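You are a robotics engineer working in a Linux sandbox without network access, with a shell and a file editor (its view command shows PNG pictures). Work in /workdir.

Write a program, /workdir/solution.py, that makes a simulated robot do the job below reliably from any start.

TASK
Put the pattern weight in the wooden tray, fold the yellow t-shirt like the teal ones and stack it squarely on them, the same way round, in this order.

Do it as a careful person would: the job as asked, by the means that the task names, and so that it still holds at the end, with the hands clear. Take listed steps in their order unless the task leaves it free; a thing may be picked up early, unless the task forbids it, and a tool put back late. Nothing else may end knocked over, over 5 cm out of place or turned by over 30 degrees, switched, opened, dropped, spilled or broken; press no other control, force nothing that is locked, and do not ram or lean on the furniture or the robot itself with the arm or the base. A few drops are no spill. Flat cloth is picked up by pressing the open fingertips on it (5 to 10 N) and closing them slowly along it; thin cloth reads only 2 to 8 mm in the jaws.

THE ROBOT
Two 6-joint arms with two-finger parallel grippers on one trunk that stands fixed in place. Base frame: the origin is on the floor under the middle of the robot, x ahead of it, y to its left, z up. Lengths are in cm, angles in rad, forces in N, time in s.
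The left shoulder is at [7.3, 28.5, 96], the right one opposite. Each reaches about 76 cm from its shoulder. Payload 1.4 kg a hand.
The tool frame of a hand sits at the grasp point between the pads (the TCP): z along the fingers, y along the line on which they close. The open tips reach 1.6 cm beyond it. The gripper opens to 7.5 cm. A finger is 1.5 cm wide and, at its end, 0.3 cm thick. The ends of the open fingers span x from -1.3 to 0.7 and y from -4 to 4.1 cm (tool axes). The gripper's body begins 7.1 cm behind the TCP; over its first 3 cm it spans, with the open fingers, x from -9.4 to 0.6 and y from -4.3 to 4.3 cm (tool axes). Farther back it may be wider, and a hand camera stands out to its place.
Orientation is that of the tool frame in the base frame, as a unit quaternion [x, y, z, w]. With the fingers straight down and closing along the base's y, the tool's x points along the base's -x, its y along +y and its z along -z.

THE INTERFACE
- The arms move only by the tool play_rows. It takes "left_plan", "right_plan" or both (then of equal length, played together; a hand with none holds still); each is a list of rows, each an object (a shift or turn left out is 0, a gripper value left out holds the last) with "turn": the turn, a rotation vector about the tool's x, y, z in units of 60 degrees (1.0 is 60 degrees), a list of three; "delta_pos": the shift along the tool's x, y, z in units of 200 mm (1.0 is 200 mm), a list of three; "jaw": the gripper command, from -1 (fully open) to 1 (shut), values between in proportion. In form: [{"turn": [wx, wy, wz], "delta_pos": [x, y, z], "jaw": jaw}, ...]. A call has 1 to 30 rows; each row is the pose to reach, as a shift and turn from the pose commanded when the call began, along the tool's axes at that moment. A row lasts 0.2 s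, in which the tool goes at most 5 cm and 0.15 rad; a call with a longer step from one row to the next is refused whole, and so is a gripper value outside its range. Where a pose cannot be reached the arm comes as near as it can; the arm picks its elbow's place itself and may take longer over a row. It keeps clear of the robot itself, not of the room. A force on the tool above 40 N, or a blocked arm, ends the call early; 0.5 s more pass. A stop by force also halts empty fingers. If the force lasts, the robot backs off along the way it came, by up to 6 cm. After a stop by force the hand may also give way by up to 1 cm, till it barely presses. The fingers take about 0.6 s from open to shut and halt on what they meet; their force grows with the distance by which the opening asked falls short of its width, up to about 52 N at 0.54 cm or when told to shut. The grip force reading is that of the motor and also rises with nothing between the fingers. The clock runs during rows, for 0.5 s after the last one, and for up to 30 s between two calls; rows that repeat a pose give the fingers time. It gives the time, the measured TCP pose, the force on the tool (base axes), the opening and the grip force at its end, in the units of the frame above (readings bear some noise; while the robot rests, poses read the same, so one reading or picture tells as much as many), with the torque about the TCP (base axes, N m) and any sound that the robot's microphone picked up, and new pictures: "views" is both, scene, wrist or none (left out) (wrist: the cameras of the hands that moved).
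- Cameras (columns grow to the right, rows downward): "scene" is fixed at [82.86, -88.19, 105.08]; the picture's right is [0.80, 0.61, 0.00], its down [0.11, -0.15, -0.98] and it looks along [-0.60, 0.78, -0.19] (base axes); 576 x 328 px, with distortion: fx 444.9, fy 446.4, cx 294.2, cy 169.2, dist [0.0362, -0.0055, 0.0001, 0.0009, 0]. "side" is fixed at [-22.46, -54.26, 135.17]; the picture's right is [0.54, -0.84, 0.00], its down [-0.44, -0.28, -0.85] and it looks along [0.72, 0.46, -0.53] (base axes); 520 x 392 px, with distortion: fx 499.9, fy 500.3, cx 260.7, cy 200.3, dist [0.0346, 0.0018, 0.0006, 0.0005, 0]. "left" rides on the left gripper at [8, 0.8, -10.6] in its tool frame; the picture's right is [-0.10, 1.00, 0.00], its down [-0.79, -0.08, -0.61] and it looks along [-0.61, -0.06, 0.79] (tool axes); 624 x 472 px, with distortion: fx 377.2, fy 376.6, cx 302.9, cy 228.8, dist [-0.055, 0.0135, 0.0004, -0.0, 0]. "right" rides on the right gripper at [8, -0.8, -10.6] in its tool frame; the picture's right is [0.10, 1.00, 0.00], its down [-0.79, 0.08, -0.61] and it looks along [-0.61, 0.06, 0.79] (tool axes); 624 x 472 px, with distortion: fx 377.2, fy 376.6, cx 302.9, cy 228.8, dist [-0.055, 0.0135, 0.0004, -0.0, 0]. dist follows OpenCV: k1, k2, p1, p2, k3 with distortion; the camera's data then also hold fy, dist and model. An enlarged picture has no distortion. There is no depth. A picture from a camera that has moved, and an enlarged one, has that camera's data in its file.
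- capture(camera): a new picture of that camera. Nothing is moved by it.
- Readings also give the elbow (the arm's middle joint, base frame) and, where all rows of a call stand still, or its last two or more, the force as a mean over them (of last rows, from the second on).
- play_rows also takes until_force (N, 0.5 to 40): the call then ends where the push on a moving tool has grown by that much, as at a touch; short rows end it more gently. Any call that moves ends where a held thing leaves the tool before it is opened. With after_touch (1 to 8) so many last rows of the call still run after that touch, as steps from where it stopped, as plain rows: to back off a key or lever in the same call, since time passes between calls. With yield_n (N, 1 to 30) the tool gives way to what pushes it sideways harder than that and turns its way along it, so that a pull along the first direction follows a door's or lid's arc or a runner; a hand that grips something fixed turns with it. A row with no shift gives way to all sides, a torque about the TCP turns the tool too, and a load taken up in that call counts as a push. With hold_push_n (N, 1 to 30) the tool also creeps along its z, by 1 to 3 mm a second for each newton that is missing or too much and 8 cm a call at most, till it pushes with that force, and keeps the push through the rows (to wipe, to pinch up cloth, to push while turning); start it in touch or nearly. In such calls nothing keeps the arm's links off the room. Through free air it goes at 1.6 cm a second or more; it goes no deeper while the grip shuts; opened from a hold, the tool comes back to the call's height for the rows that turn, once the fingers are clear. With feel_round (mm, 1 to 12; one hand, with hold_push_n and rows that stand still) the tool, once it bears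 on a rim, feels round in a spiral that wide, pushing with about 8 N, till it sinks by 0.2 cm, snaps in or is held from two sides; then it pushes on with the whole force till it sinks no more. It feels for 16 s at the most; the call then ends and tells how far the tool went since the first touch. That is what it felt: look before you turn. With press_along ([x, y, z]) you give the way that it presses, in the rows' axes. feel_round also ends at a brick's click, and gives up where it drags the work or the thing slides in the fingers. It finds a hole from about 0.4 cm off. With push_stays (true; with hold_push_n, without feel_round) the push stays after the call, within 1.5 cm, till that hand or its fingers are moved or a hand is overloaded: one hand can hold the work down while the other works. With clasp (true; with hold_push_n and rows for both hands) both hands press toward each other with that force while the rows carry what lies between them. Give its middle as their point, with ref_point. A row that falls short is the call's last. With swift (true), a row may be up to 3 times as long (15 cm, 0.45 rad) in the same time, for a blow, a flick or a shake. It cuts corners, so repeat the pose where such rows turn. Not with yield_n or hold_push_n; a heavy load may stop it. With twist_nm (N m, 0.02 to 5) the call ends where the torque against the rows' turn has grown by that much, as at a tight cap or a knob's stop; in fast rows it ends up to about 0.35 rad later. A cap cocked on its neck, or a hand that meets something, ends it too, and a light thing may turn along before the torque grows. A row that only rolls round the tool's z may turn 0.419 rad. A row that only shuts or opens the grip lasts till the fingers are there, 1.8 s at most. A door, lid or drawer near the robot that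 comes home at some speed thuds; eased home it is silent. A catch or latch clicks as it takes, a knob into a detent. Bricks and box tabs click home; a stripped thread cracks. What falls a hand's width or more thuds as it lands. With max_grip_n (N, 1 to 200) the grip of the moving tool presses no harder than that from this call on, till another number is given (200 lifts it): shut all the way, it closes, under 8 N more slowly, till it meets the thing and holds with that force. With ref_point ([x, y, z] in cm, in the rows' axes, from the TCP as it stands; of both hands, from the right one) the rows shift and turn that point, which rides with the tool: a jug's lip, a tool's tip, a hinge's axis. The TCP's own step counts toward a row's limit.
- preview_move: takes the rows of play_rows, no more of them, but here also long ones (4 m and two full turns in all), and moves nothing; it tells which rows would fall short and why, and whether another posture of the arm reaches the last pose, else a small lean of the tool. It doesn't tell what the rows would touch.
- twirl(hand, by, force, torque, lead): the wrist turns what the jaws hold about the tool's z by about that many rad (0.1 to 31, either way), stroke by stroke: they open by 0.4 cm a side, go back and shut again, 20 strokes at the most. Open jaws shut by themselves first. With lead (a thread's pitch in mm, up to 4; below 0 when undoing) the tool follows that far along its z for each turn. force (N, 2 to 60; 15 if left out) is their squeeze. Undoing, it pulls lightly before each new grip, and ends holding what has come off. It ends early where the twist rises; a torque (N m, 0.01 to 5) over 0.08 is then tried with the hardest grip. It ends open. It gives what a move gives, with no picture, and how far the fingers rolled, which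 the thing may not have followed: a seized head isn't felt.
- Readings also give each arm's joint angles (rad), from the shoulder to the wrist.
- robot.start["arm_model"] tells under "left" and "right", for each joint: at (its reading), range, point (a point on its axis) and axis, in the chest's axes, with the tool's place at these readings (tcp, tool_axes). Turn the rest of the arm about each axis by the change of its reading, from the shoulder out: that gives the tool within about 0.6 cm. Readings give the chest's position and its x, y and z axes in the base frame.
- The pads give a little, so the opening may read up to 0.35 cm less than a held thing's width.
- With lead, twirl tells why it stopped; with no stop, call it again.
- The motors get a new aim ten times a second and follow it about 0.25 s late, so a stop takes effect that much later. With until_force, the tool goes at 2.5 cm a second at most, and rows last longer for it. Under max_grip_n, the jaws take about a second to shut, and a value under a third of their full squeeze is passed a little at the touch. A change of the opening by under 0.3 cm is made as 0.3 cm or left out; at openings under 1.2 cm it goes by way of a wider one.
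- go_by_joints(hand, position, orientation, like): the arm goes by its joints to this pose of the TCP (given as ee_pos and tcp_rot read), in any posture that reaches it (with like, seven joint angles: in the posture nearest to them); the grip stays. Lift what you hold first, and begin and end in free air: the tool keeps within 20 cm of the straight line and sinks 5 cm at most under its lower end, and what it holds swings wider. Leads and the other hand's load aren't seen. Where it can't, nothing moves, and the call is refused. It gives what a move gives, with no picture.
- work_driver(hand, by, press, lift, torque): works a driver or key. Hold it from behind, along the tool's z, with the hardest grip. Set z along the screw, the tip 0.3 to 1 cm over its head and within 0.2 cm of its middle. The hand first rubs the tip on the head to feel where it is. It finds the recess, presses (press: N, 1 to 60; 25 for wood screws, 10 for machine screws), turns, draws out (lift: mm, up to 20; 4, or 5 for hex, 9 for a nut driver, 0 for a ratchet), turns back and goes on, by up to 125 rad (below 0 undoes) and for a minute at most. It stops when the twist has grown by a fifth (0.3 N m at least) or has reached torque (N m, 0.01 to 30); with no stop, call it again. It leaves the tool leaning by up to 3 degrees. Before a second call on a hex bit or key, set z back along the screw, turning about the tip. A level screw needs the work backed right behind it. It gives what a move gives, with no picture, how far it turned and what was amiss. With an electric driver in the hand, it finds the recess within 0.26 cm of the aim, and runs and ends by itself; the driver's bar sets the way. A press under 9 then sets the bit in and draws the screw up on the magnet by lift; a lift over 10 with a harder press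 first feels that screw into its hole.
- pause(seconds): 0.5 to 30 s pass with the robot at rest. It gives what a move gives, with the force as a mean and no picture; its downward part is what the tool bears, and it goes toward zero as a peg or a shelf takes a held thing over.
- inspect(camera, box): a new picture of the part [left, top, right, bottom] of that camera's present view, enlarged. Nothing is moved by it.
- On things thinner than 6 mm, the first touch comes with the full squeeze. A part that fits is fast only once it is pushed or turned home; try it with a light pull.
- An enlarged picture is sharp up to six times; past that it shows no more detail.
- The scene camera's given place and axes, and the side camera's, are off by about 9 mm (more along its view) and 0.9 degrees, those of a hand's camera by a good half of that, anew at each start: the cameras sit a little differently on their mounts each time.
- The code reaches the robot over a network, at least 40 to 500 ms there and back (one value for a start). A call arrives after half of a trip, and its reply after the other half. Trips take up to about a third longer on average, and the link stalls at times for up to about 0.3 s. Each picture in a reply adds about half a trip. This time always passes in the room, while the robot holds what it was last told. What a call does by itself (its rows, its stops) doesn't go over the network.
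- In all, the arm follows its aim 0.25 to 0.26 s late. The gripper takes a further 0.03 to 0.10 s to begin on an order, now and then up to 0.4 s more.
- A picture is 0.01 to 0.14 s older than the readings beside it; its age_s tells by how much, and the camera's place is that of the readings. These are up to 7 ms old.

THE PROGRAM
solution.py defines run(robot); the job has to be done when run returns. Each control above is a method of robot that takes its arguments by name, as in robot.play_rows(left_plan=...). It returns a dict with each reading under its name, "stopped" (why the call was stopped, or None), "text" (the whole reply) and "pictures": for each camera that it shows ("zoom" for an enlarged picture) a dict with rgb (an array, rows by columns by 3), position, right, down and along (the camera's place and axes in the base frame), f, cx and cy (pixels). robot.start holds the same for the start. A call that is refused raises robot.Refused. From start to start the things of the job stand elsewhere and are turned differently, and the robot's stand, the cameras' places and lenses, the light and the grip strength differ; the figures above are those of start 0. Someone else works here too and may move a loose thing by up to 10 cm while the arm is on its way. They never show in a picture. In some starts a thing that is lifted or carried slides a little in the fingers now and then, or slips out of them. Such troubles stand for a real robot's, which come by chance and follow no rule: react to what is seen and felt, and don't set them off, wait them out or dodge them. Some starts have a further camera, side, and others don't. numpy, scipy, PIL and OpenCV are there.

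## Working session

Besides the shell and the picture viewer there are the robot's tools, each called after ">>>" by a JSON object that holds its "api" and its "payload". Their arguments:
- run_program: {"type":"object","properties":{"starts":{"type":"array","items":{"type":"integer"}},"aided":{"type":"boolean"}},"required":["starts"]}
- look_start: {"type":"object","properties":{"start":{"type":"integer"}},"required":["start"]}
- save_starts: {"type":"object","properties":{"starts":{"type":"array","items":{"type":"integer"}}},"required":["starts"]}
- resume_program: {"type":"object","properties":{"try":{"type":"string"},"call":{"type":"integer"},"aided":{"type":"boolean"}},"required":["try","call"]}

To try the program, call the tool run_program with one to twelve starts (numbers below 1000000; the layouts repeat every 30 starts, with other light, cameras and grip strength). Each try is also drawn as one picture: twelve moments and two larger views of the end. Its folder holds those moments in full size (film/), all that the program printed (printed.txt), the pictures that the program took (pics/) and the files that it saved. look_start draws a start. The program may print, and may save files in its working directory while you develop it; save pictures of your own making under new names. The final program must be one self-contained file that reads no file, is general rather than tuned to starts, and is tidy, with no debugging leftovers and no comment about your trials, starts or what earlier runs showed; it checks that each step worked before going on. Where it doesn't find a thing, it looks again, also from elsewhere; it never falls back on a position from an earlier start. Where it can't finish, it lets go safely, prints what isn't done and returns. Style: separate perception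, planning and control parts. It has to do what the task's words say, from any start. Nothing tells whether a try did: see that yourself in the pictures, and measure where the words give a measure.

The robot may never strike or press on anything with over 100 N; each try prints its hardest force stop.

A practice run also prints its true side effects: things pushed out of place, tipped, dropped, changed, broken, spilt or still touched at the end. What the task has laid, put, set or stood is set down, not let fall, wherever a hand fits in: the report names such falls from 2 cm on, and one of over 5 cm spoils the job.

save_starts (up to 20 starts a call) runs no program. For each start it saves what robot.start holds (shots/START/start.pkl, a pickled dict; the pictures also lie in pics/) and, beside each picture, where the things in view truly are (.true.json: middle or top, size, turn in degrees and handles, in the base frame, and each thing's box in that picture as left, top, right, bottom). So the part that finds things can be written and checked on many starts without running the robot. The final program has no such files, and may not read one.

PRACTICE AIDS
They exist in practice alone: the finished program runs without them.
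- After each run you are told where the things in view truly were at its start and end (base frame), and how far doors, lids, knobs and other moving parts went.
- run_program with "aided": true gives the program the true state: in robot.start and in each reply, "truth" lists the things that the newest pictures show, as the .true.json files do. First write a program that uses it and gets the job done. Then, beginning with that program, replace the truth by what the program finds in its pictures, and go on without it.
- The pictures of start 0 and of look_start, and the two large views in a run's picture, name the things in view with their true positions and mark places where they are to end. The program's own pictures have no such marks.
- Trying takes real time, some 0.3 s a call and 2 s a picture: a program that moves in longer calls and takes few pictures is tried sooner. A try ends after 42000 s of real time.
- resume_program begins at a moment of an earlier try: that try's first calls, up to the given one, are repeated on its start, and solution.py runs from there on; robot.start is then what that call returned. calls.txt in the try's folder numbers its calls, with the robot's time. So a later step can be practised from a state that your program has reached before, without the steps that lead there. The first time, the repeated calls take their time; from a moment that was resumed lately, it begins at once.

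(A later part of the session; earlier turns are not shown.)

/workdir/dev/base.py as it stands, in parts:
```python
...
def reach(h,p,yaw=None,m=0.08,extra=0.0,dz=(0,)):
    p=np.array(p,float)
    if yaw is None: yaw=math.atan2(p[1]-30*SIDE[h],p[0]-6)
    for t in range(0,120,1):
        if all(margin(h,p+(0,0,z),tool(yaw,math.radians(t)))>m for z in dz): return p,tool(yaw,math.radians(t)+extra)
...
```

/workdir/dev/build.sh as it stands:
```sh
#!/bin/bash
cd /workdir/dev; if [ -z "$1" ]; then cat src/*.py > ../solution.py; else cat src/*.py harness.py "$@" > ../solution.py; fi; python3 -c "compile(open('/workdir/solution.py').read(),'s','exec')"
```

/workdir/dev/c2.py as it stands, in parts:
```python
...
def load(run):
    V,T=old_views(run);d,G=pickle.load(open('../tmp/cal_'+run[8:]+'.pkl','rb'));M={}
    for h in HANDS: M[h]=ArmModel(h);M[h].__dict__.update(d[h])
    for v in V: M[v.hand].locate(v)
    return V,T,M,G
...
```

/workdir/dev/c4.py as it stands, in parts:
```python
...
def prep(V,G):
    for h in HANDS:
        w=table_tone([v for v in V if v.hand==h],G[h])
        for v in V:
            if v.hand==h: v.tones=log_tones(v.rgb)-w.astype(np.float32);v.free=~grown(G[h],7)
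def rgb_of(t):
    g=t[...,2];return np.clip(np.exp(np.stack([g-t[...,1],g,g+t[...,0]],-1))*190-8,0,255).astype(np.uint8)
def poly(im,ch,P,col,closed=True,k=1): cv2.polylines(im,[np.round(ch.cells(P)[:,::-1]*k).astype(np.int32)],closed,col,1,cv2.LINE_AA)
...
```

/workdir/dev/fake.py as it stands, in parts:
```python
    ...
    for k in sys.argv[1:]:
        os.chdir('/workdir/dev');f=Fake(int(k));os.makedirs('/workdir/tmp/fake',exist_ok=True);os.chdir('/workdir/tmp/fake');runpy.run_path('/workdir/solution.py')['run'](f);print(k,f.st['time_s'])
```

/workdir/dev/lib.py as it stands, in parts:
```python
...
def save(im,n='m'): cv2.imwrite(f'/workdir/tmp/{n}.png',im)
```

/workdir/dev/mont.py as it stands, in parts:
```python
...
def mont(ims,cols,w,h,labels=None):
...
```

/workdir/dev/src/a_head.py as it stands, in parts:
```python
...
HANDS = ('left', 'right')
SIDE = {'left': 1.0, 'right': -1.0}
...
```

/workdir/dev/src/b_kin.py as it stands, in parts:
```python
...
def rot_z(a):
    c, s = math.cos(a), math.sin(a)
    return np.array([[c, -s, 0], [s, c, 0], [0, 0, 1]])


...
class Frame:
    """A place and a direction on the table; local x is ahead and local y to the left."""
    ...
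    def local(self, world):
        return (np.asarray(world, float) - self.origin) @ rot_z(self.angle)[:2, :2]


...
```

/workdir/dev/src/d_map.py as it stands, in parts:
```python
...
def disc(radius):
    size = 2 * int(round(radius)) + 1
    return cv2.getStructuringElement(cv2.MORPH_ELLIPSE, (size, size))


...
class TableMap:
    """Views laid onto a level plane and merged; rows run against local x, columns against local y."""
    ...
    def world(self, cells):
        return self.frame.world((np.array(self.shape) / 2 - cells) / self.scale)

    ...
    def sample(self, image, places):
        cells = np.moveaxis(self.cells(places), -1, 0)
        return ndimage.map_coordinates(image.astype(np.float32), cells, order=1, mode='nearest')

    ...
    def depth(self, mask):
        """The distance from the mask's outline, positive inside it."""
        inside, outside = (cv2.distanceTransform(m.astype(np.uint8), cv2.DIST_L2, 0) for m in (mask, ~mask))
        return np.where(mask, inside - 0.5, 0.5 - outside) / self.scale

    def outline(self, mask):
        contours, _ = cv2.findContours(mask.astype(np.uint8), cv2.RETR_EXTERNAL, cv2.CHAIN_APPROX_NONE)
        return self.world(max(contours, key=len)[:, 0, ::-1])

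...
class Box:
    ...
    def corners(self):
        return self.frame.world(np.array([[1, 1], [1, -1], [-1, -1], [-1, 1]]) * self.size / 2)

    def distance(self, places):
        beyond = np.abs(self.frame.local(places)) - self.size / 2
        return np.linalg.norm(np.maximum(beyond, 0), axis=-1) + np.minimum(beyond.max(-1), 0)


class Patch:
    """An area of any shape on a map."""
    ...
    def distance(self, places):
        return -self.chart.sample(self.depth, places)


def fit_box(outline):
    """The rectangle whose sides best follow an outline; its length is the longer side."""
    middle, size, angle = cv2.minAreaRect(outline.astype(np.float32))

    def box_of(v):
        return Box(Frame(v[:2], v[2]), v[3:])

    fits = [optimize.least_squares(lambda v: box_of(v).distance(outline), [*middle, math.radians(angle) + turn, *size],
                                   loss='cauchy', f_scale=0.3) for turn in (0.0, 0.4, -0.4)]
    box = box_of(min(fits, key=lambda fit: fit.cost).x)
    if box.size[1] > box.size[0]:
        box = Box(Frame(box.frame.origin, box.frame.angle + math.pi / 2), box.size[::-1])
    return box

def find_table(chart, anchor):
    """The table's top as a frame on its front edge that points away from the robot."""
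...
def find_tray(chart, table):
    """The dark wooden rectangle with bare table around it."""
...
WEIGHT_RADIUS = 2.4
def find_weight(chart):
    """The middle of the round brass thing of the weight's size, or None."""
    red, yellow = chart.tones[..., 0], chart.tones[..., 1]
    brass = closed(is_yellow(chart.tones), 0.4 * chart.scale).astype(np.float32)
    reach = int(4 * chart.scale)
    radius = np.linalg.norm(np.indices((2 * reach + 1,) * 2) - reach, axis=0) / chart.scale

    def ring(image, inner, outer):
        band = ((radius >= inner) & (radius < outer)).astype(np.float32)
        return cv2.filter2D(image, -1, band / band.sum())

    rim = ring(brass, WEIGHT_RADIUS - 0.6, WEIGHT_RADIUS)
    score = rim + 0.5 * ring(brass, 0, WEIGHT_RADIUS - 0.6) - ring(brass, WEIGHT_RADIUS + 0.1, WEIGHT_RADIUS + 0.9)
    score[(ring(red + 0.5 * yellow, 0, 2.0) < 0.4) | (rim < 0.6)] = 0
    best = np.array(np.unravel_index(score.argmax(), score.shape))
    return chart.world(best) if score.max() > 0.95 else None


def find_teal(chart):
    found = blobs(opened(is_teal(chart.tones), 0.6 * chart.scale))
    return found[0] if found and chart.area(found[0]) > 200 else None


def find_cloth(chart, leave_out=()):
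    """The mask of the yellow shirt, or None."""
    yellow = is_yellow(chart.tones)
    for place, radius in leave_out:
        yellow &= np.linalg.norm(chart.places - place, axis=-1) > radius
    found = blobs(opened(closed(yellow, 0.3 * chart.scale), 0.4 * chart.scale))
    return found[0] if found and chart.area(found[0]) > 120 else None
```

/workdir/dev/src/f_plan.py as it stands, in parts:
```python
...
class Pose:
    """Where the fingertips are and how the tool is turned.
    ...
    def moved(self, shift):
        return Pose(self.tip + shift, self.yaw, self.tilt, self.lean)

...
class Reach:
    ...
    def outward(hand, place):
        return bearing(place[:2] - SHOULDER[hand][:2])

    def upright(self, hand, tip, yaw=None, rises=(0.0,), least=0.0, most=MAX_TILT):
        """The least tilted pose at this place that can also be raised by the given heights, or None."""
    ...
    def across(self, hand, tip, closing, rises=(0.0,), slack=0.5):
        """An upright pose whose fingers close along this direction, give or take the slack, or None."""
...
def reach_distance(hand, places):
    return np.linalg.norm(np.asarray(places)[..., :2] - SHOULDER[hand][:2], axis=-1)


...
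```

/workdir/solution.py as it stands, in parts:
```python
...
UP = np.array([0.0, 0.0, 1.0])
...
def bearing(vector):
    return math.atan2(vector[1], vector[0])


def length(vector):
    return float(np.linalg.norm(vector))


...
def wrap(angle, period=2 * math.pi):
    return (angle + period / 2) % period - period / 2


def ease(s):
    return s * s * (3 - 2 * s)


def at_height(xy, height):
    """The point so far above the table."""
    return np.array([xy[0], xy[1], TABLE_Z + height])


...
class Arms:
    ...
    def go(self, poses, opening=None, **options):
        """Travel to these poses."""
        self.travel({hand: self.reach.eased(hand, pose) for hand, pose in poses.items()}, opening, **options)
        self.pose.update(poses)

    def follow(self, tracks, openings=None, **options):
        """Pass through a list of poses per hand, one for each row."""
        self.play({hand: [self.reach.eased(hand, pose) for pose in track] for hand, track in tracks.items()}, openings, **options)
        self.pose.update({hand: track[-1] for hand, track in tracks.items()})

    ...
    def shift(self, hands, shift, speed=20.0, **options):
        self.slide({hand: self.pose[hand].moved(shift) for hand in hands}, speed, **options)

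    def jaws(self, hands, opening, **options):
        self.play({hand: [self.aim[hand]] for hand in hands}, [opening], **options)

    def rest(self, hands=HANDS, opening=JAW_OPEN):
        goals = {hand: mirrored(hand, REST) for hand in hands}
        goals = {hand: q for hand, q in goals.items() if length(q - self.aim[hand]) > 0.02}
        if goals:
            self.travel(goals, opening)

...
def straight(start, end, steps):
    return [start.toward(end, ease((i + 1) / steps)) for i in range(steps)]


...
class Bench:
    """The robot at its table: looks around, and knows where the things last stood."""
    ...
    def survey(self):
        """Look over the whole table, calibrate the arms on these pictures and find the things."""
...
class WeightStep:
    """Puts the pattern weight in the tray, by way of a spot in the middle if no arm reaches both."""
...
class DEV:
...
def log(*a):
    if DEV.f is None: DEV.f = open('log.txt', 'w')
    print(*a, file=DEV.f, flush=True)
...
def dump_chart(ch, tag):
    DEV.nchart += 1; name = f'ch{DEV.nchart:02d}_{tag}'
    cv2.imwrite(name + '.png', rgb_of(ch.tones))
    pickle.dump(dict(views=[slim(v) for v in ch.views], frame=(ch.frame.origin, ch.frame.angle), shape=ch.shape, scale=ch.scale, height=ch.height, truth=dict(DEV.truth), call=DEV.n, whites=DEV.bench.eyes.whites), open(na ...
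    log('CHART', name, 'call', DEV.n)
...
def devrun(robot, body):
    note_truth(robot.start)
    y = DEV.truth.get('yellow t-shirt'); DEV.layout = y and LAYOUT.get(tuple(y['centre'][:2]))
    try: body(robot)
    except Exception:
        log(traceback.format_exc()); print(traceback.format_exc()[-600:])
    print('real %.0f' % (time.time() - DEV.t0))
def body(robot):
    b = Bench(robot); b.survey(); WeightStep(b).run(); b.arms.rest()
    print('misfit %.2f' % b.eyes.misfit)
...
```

View /workdir/tmp/m.png

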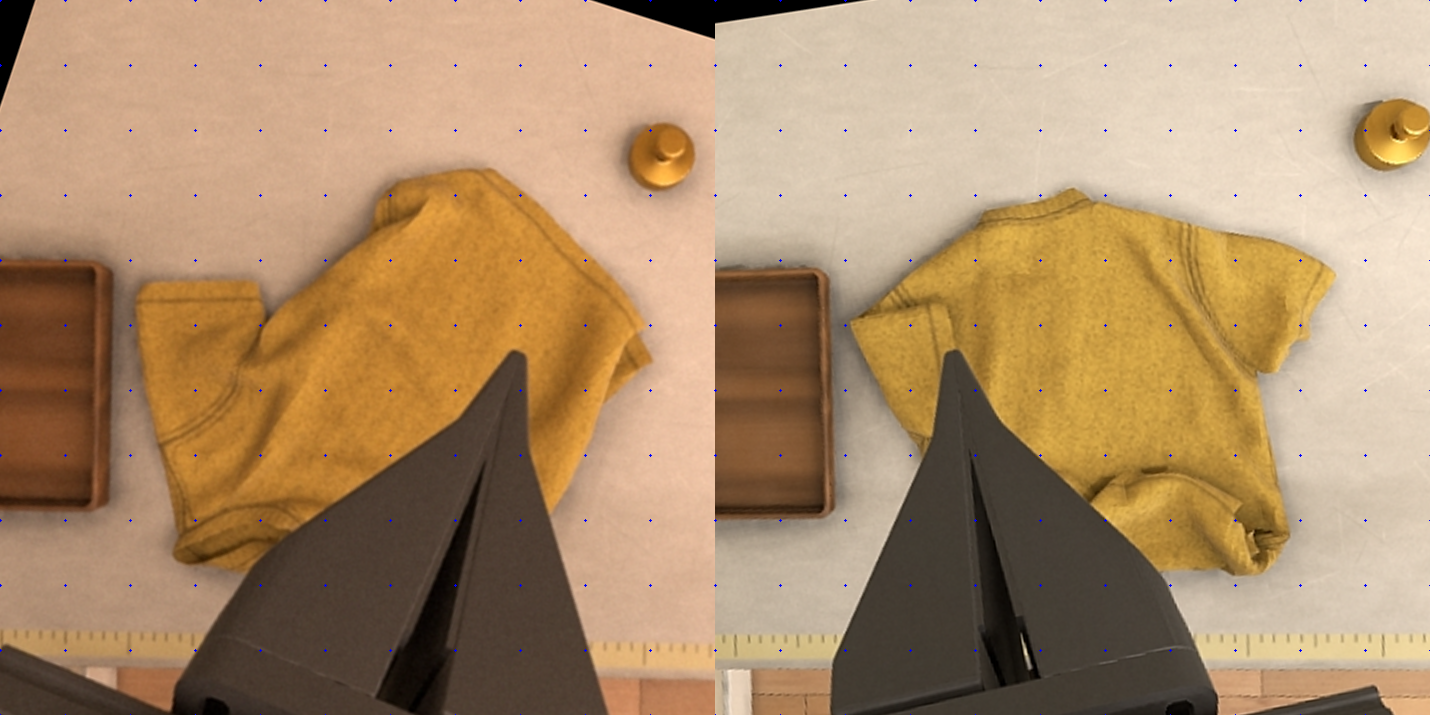

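```bash
cd /workdir/dev; python3 - <<'E'
s=open('src/d_map.py').read()
a=s.index("    best = np.array(np.unravel_index(score.argmax()");b=s.index("def find_teal")
s=s[:a]+'''    while score.max() > 0.95:
        place = chart.world(np.array(np.unravel_index(score.argmax(), score.shape)))
        if gloss(chart.views, place) > 0.29:
            return place
        score[np.linalg.norm(chart.places - place, axis=-1) < 2 * WEIGHT_RADIUS] = 0
    return None


def gloss(views, place):
    """How steeply the brightness changes around this place: much on turned brass, little on matt things."""
    chart = TableMap(views, Frame(place, 0.0), (5, 5), 8, 1.0)
    inner = np.linalg.norm(chart.places - place, axis=-1) < 1.7
    slopes = [chart.scale * np.hypot(*np.gradient(layer[..., 2]))[inner].mean()
              for layer, weight in zip(chart.layers, chart.weights) if weight[inner].min() > 0]
    return np.median(slopes) if slopes else 0.0


'''+s[b:]
open('src/d_map.py','w').write(s)
E
cat > src/e_shirt.py <<'E'


# ======================================================================================
# Perception: how the shirt lies
# ======================================================================================

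class Pattern:
    """The flat t-shirt: x runs from the hem's middle to the collar, y across."""
    LENGTH, HALF_WIDTH = 33.5, 12.8
    HEM, ARMPIT, CUFF, SLEEVE_TIP, SHOULDER, NECK = np.array(
        [(0, HALF_WIDTH), (18.5, 12.7), (16.0, 14.8), (22.5, 21.5), (30.0, 12.3), (LENGTH, 4.5)])
    SCALE, ORIGIN = 4, np.array([-25.0, -45.0])

    def __init__(self):
        half = np.array([self.HEM, self.ARMPIT, self.CUFF, self.SLEEVE_TIP, self.SHOULDER, self.NECK])
        self.outline = np.vstack([half, half[::-1] * (1, -1)])
        mask = np.zeros((85 * self.SCALE, 90 * self.SCALE), np.uint8)
        cv2.fillPoly(mask, [np.round((self.outline - self.ORIGIN)[:, ::-1] * self.SCALE).astype(np.int32)], 1)
        beyond = (ndimage.distance_transform_edt(1 - mask) - ndimage.distance_transform_edt(mask)) / self.SCALE
        slope = np.dstack(np.gradient(ndimage.gaussian_filter(beyond, 1.5)))
        self.field = np.dstack([beyond, slope / (np.linalg.norm(slope, axis=-1, keepdims=True) + 1e-6)])

    def lookup(self, points):
        """For points in the pattern's frame: how far outside its outline, and the outline's normal."""
        cells = np.clip(np.round((points - self.ORIGIN) * self.SCALE).astype(int), 0, np.array(self.field.shape[:2]) - 1)
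        found = self.field[cells[..., 0], cells[..., 1]]
        return found[..., 0], found[..., 1:]

    def agreement(self, points, normals):
        """How well outline points follow the pattern's; those inside it may be folds and cost nothing."""
        beyond, own = self.lookup(points)
        along = np.clip((own * normals).sum(-1), 0, 1) ** 6
        return np.exp(-beyond ** 2 / 1.6) * along - 0.3 * np.clip(beyond - 0.7, 0, 4)

    def fit(self, patch, angles=np.radians(np.arange(0, 360, 6))):
        """The frame in which the pattern best explains a patch of cloth, and the length of outline that it explains."""
        points, normals = patch.rim(1.0)
        middle = np.array([0.55 * self.LENGTH, 0.0])

        def best_of(angles, centre, offsets):
            grid = np.array(list(itertools.product(offsets, repeat=2)))
            results = []
            for angle in angles:
                frame = Frame(centre, angle)
                scores = self.agreement(frame.local(points) + middle - grid[:, None], normals @ rot_z(angle)[:2, :2]).sum(1)
                results.append((scores.max(), angle, frame.world(grid[scores.argmax()])))
            return sorted(results, key=lambda result: -result[0])

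        rough = best_of(angles, patch.middle, np.arange(-9, 9.1, 1.0))[:4]
        fine = [best_of(angle + np.radians(np.arange(-4, 5)), centre, np.arange(-1.25, 1.3, 0.25))[0] for _, angle, centre in rough]
        score, angle, centre = max(fine, key=lambda result: result[0])
        return Frame(Frame(centre, angle).world(-middle), angle), score


PATTERN = Pattern()
E
python3 - <<'E'
s=open('/workdir/dev/src/d_map.py').read()
s=s.replace('''        return -self.chart.sample(self.depth, places)
''','''        return -self.chart.sample(self.depth, places)

    def rim(self, spacing):
        """Evenly spaced points of the smoothed outline, and its outward normals there."""
        line = ndimage.gaussian_filter1d(self.outline, 0.25 * self.chart.scale, axis=0, mode='wrap')
        run = np.concatenate([[0], np.cumsum(np.linalg.norm(np.diff(line, axis=0), axis=1))])
        points = np.column_stack([np.interp(np.arange(0, run[-1], spacing), run, line[:, i]) for i in (0, 1)])
        normals = (np.roll(points, -1, 0) - np.roll(points, 1, 0))[:, ::-1] * (1, -1)
        normals /= np.linalg.norm(normals, axis=1, keepdims=True) + 1e-9
        return points, normals * np.sign((normals * (points - self.middle)).sum())

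    def inner_point(self, wanted, depth):
        """The place nearest to the wanted one that lies at least so deep within the patch."""
        places = self.chart.places[self.depth >= min(depth, self.depth.max())]
        return places[np.linalg.norm(places - wanted, axis=1).argmin()]
''')
open('/workdir/dev/src/d_map.py','w').write(s)
E
cat >> src/f_plan.py <<'E'


def choose_site(table, obstacles):
    """Where to spread the shirt: a frame at the middle of its near end that points along it."""
    body = np.array(list(itertools.product(np.linspace(-1, PATTERN.LENGTH + 1, 6), (-14, 0, 14))))
    sleeves = np.array(list(itertools.product((10, 17, 24), (-22, 22))))
    best = []
    for x, y, angle in itertools.product(np.arange(22, 46, 1.0), np.arange(-30, 31, 1.5), np.radians(np.arange(-50, 51, 10))):
        site = Frame(np.array([x, y]), angle)
        far = max(reach_distance(hand, site.world([(PATTERN.LENGTH - 3, 9 * SIDE[hand]), (22, 0), (0, -12 * SIDE[hand])])).max() for hand in HANDS)
        near = min(reach_distance(hand, site.world((0, 11 * SIDE[hand]))) for hand in HANDS)
        cost = far + 1.5 * max(28 - near, 0) + 3 * abs(angle)
        for points, weight in ((site.world(body), 5.0), (site.world(sleeves), 2.0)):
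            room = min(table.local(points)[:, 0].min(), *(box.distance(points).min() for box in obstacles))
            cost += weight * max(1.5 - room, 0)
        best.append((cost, site))
    return min(best, key=lambda option: option[0])[1]


def far_corners(patch):
    """Two points of a heap that stick out and lie far apart."""
    points, _ = patch.rim(0.5)
    around = cv2.filter2D(patch.mask.astype(np.float32), -1, disc(3.5 * patch.chart.scale) / disc(3.5 * patch.chart.scale).sum())
    sharp = 0.5 - patch.chart.sample(around, points)
    score = np.linalg.norm(points[:, None] - points, axis=-1) + 25 * (sharp[:, None] + sharp)
    return points[list(np.unravel_index(score.argmax(), score.shape))]
E
cat > t4.py <<'E'
from c4 import *
ims=[];lab=[]
for run in sorted(glob.glob('../runs/007_*')):
    V,T,M,G=load(run);prep(V,G)
    ch=TableMap(V,Frame(np.array([50.,-8]),0),(96,156),3,1.0)
    w=find_weight(ch);cl=Patch(ch,find_cloth(ch,[(w,2.8)]));tb=find_table(ch,cl.middle);tr=find_tray(ch,tb);pb=fit_box(ch.outline(find_teal(ch)));t=time.time()
    site=choose_site(tb,[tr,pb]);print(run[-7:],site.origin,round(math.degrees(site.angle)),[reach_distance(h,site.world([(30.5,9*SIDE[h]),(22,0),(0,-12*SIDE[h])])).round() for h in HANDS],'%.1f'%(time.time()-t))
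    im=rgb_of(ch.tones);poly(im,ch,site.world(PATTERN.outline),(0,0,255));poly(im,ch,tr.corners(),(0,255,0))
    for p in far_corners(cl): cv2.circle(im,ch.cells(p)[::-1].astype(int).tolist(),3,(255,0,0),-1)
    ims.append(im[30:,30:-50]);lab.append(run[-7:])
save(mont(ims,4,388,258,lab))
E
python3 t4.py | sed 's/array//g'
```

```text
_start0 [31.  6.] 0 [([57., 53., 44.]), ([62., 59., 54.])] 1.1
_start1 [ 32. -15.] 10 [([63., 63., 63.]), ([59., 51., 36.])] 1.1
start17 [ 33.  -25.5] 0 [([74., 74., 73.]), ([58., 49., 32.])] 1.1
start18 [30.   4.5] 0 [([57., 53., 45.]), ([60., 58., 52.])] 1.1
start23 [32. 27.] 0 [([57., 48., 30.]), ([74., 75., 74.])] 1.1
start27 [35.   4.5] 0 [([62., 57., 47.]), ([65., 62., 55.])] 1.0
start28 [31.  6.] 0 [([57., 53., 44.]), ([62., 59., 54.])] 1.0
start29 [ 33.  -16.5] 10 [([64., 65., 65.]), ([59., 52., 36.])] 1.0
_start4 [32.  28.5] 0 [([57., 48., 29.]), ([75., 76., 75.])] 1.1
_start6 [29.  0.] 0 [([57., 54., 48.]), ([57., 54., 48.])] 1.0
_start7 [28.  -1.5] 0 [([57., 54., 49.]), ([56., 52., 46.])] 1.0
_start9 [ 32.  -13.5] 10 [([62., 62., 62.]), ([59., 52., 37.])] 1.0
```

View /workdir/tmp/m.png

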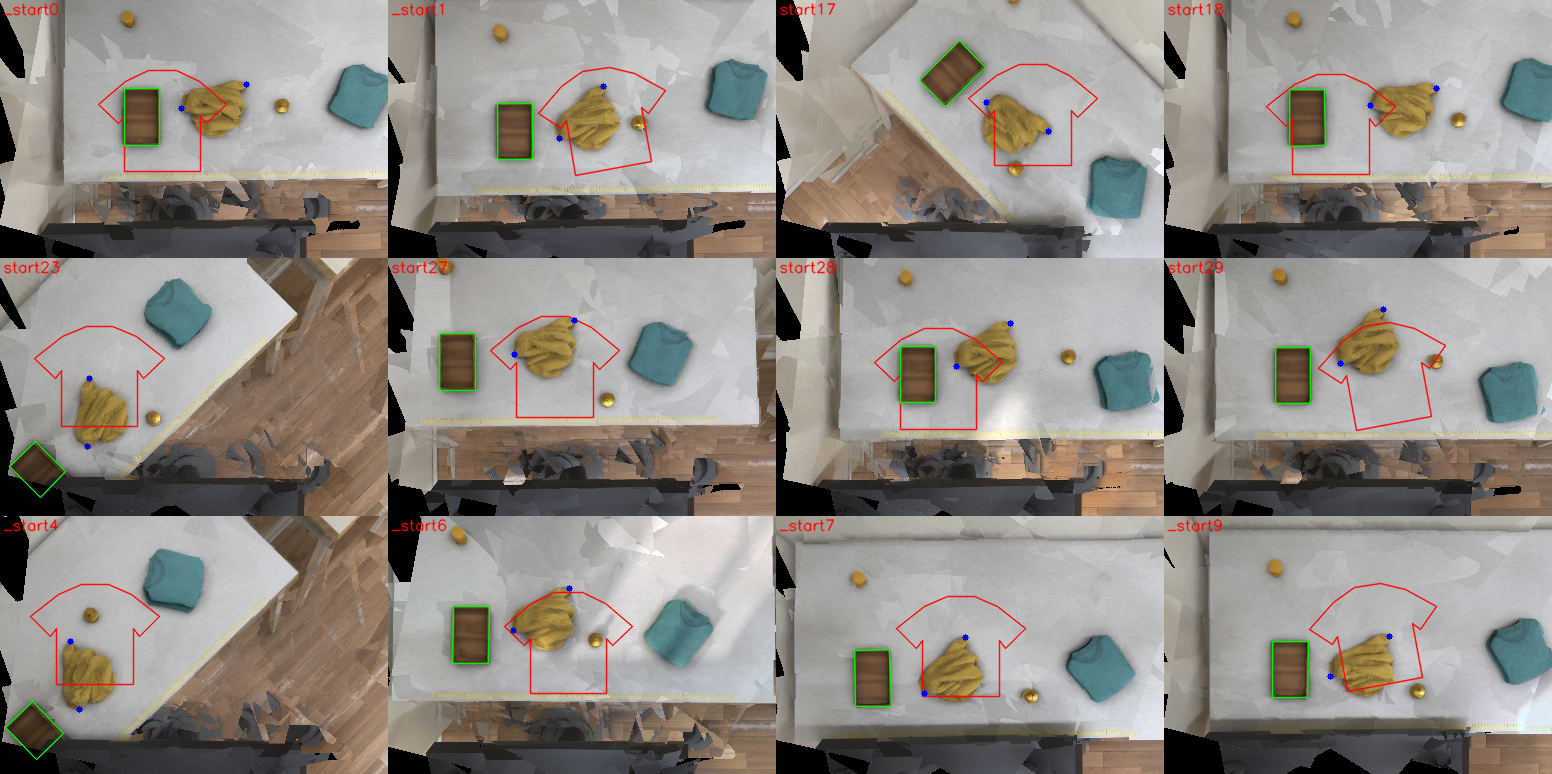

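```bash
cd /workdir/dev; python3 - <<'E'
s=open('src/f_plan.py').read()
s=s.replace("np.linspace(-1, PATTERN.LENGTH + 1, 6), (-14, 0, 14))))","np.linspace(-1, PATTERN.LENGTH + 1, 8), np.linspace(-14, 14, 7))))")
s=s.replace("itertools.product((10, 17, 24), (-22, 22))","itertools.product((10, 17, 24), (-22, -18, 18, 22))")
s=s.replace("((site.world(body), 5.0), (site.world(sleeves), 2.0))","((site.world(body), 8.0), (site.world(sleeves), 3.0))")
open('src/f_plan.py','w').write(s)
E
cat > x2.py <<'E'
def shirt_truth():
    t = DEV.truth.get('yellow t-shirt'); return t and (t['lies_open'], t['top_z'])
class Cloth:
    def __init__(self, bench, P):
        self.bench, self.arms, self.reach, self.P = bench, bench.arms, bench.reach, P
        self.site = choose_site(bench.table, [bench.tray, bench.pile]); log('site', self.site)
        self.centre = self.site.world((17, 0))
    def look(self, tag, centre=None, radius=25, count=5):
        b = self.bench
        chart = b.chart(self.centre if centre is None else centre, radius, count, 0.4, 6)
        b.cloth = Patch(chart, find_cloth(chart, [(b.weight, WEIGHT_RADIUS + 1)]))
        self.frame, self.score = PATTERN.fit(b.cloth)
        dump_chart(chart, tag); log('LOOK', tag, shirt_truth(), 'area', b.cloth.area, 'score', self.score, self.frame)
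        return b.cloth
    def pinch(self, spots, w, rise=7.0, press=None, slack=0.5):
        arms, P = self.arms, self.P
        press = P['press'] if press is None else press
        poses = {}
        for h, (p, closing) in spots.items():
            poses[h] = self.reach.across(h, at_height(p, 0), closing, (-1, rise), slack) or self.reach.upright(h, at_height(p, 0), None, (-1, rise), most=0.9)
        log('PINCH', {h: (p.tip, round(math.degrees(p.yaw)), round(math.degrees(p.tilt))) for h, p in poses.items()})
        arms.rest([h for h in HANDS if h not in spots])
        arms.go({h: p.moved(rise * UP) for h, p in poses.items()}, w, settle=1)
        arms.follow({h: straight(p.moved(rise * UP), p.moved(1.2 * UP), 3) + [p.moved(z * UP) for z in (0.7, 0.1, -press / 2, -press, -press)] for h, p in poses.items()}, views='wrist' if P.get('pics') else 'none')
        n = P['nclose']
        arms.follow({h: [p.moved((-press - 0.03 * (i % 2)) * UP) for i in range(n + 1)] for h, p in poses.items()}, [w * (1 - (i + 1) / n) for i in range(n)], views='wrist' if P.get('pics') else 'none')
        return poses
    def pair(self, u, h, d, yaws):
        out = {}
        for hand in HANDS:
            tip = at_height(self.site.world((u, SIDE[hand] * d / 2)), h)
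            s = np.interp(h, [8, 36], [0, 1])
            yaw = self.site.angle + yaws[hand]; yaw += s * wrap(self.reach.outward(hand, tip) - yaw)
            out[hand] = Pose(tip, yaw, np.interp(h, [4, 44], [0.1, 1.05]))
        return out
    def track(self, pts, yaws):
        return {h: [self.pair(*p, yaws)[h] for p in pts] for h in HANDS}
    def fling(self, spots, known=None):
        arms, P = self.arms, self.P; w = P['w']
        poses = self.pinch(spots, w, 10.0 if known is None else 7.0)
        gap = poses['left'].tip - poses['right'].tip; d = length(gap)
        yaws = {h: np.clip(wrap(poses[h].yaw - bearing(gap) + math.pi / 2), -0.5, 0.5) for h in HANDS}
        H = 43.0; u0 = 42 - self.site.origin[0] if self.site.origin[0] < 32 else 10.0
        d = max(d - 1, 15)
        top = self.pair(u0, H, d, yaws)
        tr = {}
        for h in HANDS:
            a = poses[h].moved(9 * UP); a.tilt += 0.1
            tr[h] = [poses[h].moved(1.5 * UP), poses[h].moved(5 * UP)] + straight(a, top[h], 9)
        arms.follow(tr, settle=1)
        for _ in range(8):
            meas = length(arms.tip('left') - arms.tip('right')); log('d', d, meas)
            if d - meas > 1.2: break
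            d += 3; arms.follow(self.track([(u0, H, d)], yaws), settle=1)
        d = meas + 0.5
        arms.follow(self.track([(u0, H, d)], yaws), views='both')
        if P['fling'] == 'old':
            pts = [(u0 - 14 * ease((i + 1) / 4), H) for i in range(4)] + [(u0 - 6, H), (u0 + 4, H - 1), (u0 + 13, H - 4), (u0 + 15, H - 10), (u0 + 11, H - 20), (u0 + 4, 12), (u0 - 3, 6)]
        else:
            pts = [(u0 + 4, H), (u0 + 7, H), (u0 + 3, H), (u0 - 7, H), (u0 - 13, H), (u0 - 8, H), (u0 + 4, H - 2), (u0 + 14, H - 6), (u0 + 16, H - 14), (u0 + 12, H - 25), (u0 + 5, 9), (u0 - 2, 5)]
        a = np.array(pts[-1]); e = np.array([1.5, 2.5])
        pts += [a + (e - a) * ease((i + 1) / 4) for i in range(4)]
        arms.follow(self.track([(u, h, d) for u, h in pts], yaws), views='both')
        if P['release'] == 'low':
            arms.follow(self.track([(1, 1.2, d), (1, 0.4, d), (1, -0.2, d)], yaws))
            arms.jaws(HANDS, w, views='wrist')
        else:
            arms.follow(self.track([(1, 2.5, d), (0, 2.5, d + 0.5), (-1.5, 2.5, d + 1), (-3, 3, d + 2)], yaws), [w], views='wrist')
        arms.shift(HANDS, 12 * UP, 30)
    def end_spots(self, end):
        cloth, F, P = self.bench.cloth, self.frame, self.P
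        ins = P['inset']; side = P['w'] / 2 + 0.5
        local = np.array([ins, PATTERN.HALF_WIDTH - side]) if end == 'hem' else PATTERN.SHOULDER + (-ins, -0.5)
        out = np.array([-2, 2.0]) if end == 'hem' else np.array([2, 0.5])
        pts = []
        for s in (1, -1):
            p = cloth.inner_point(F.world((local + out) * (1, s)), ins)
            q = F.local(p) * (1, s)
            if end == 'hem': p = cloth.inner_point(F.world((q - (0, side - ins)) * (1, s)), ins)
            pts.append(p)
        pts.sort(key=lambda p: -self.site.local(p)[1])
        c = bearing(pts[0] - pts[1])
        return {'left': (pts[0], c), 'right': (pts[1], c)}
VAR = {6: 0, 7: 1, 9: 2, 10: 3, 19: 4, 20: 5, 21: 6, 24: 7, 15: 8, 25: 9, 11: 10, 2: 11}
def body(robot):
    k = VAR.get(DEV.layout, 0)
    P = dict(w=(2.5, 4.0)[k % 2], release=('low', 'high')[k // 2 % 2], fling=('old', 'res', 'res')[k // 4], nclose=(3, 3, 1)[k // 4], inset=1.3, press=1.0, pics=True)
    print(k, *P.values()); log(P)
    b = Bench(robot); b.survey(); WeightStep(b).run()
    C = Cloth(b, P)
    cloth = C.look('heap', b.cloth.middle, 15, 3)
    pts = sorted([cloth.inner_point(p, 1.4) for p in far_corners(cloth)], key=lambda p: -C.site.local(p)[1])
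    c = bearing(pts[0] - pts[1])
    C.fling({'left': (pts[0], c), 'right': (pts[1], c)})
    res = []
    for r in range(4):
        C.look('r%d' % r); res.append((shirt_truth()[0], round(C.score), DEV.n))
        if r == 3: break
        end = 'shoulder' if math.cos(C.frame.angle - C.site.angle) > 0 else 'hem'
        C.fling(C.end_spots(end), True)
    b.arms.rest(); print(res)
def run(robot): devrun(robot, body)
E
./build.sh x2.py; sed 's/WeightStep(b).run()/pass/' ../solution.py > ../tmp/s.py; sed -i "s#run_path('/workdir/solution.py')#run_path(os.environ.get('S','/workdir/solution.py'))#" fake.py; S=/workdir/tmp/s.py python3 fake.py 9 | head -20; grep -n -A22 -m1 PINCH ../tmp/fake/log.txt | cut -c1-170
```

```text
2 2.5 high old 3 1.3 1.0 True
GAP -6.2
GAP -6.7
GAP -6.7
GAP -6.2
GAP -6.7
GAP -6.7
GAP -6.2
GAP -6.7
GAP -6.7
[(0.26, 25, 40), (0.26, 25, 62), (0.26, 25, 84), (0.26, 25, 106)]
real 11
9 208.40000000000003
25:PINCH {'left': (array([35.6,  3.4, 74. ]), 34, 0), 'right': (array([ 47.2, -13.4,  74. ]), 34, 0)}
26-19 t46 +2.4 R9 pinch/go/travel |l [35.6  3.6  9.5] e[-0.   0.3 -0.5] F[-1  0  0] w4.70 |r [ 47.  -13.3   9.8] e[-0.1  0.2 -0.2] F[0 0 0] w4.70 
27-20 t49 +2.2 R9 fling/pinch/follow |l [35.5  3.7 -1.5] e[-0.1  0.3 -0.5] F[-1  0  0] w4.70 |r [ 46.8 -13.3  -1.5] e[-0.3  0.1 -0.5] F[0 0 0] w4.70 
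28-21 t50 +1.4 R9 fling/pinch/follow |l [35.5  3.7 -1.5] e[-0.1  0.3 -0.5] F[-1  0  0] w4.70 |r [ 46.8 -13.3  -1.5] e[-0.3  0.1 -0.5] F[0 0 0] w4.70 
29-22 t53 +3.0 R9 body/fling/follow |l [40.2 -2.1 43.8] e[0.  0.1 0.8] F[-1  0  0] w4.70 |r [ 43.5 -21.5  43.7] e[-0.  -0.2  0.7] F[0 0 0] w4.70 
30-d 19.344259359556172 19.618544809186954
31-23 t54 +1.0 R9 body/fling/follow |l [39.8 -0.7 43.2] e[-0.1  0.1  0.2] F[-1  0  0] w4.70 |r [ 43.8 -22.9  43.6] e[-0.  -0.2  0.6] F[0 0 0] w4.70 
32-d 22.344259359556172 22.633378923580736
33-24 t55 +1.0 R9 body/fling/follow |l [39.6  0.8 43.2] e[-0.1  0.1  0.2] F[-1  0  0] w4.70 |r [ 44.  -24.4  43.6] e[-0.  -0.2  0.6] F[0 0 0] w4.70 
34-d 25.344259359556172 25.626468199656948
35-25 t56 +1.0 R9 body/fling/follow |l [39.3  2.3 43.2] e[-0.1  0.1  0.2] F[-1  0  0] w4.70 |r [ 44.4 -25.9  43.5] e[ 0.1 -0.2  0.5] F[0 0 0] w4.70 
36-d 28.344259359556172 28.6268652188678
37-26 t57 +1.0 R9 body/fling/follow |l [39.   3.8 43.2] e[-0.1  0.1  0.2] F[-1  0  0] w4.70 |r [ 44.8 -27.4  43.3] e[ 0.2 -0.2  0.3] F[0 0 0] w4.70 
38-d 31.344259359556172 31.670573818455047
39-27 t58 +1.0 R9 body/fling/follow |l [38.7  5.3 43.1] e[-0.2  0.2  0.1] F[-1  0  0] w4.70 |r [ 45.1 -28.8  43.1] e[ 0.3 -0.2  0.1] F[0 0 0] w4.70 
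40-d 34.344259359556176 34.749944974459254
41-28 t59 +1.0 R9 body/fling/follow |l [38.3  6.8 42.9] e[-0.3  0.2 -0.1] F[-1  0  0] w4.70 |r [ 45.4 -30.3  43.1] e[ 0.3 -0.2  0.1] F[0 0 0] w4.70 
42-d 37.344259359556176 37.825918262344345
43-29 t60 +1.0 R9 body/fling/follow |l [38.1  8.3 42.9] e[-0.3  0.2 -0.1] F[-1  0  0] w4.70 |r [ 45.6 -31.8  43.1] e[ 0.3 -0.2  0.1] F[0 0 0] w4.70 
44-d 40.344259359556176 40.8279347320925
45-30 t61 +1.0 R9 body/fling/follow |l [37.8  9.8 42.9] e[-0.3  0.2 -0.1] F[-1  0  0] w4.70 |r [ 45.9 -33.3  43.1] e[ 0.3 -0.2  0.1] F[0 0 0] w4.70 
46-31 t62 +0.8 R9 body/fling/follow |l [38.4  8.3 43. ] e[ 0.1 -0.3 -0. ] F[-1  0  0] w4.70 |r [ 45.4 -32.1  43.2] e[-0.1  0.   0.2] F[0 0 0] w4.70 
47-32 t65 +3.6 R9 body/fling/follow |l [29.8  7.   2.6] e[-0.  -0.1  0.1] F[-1  0  0] w4.70 |r [ 37.1 -33.8   2.6] e[ 0.  -0.2  0.1] F[0 0 0] w4.70 
```

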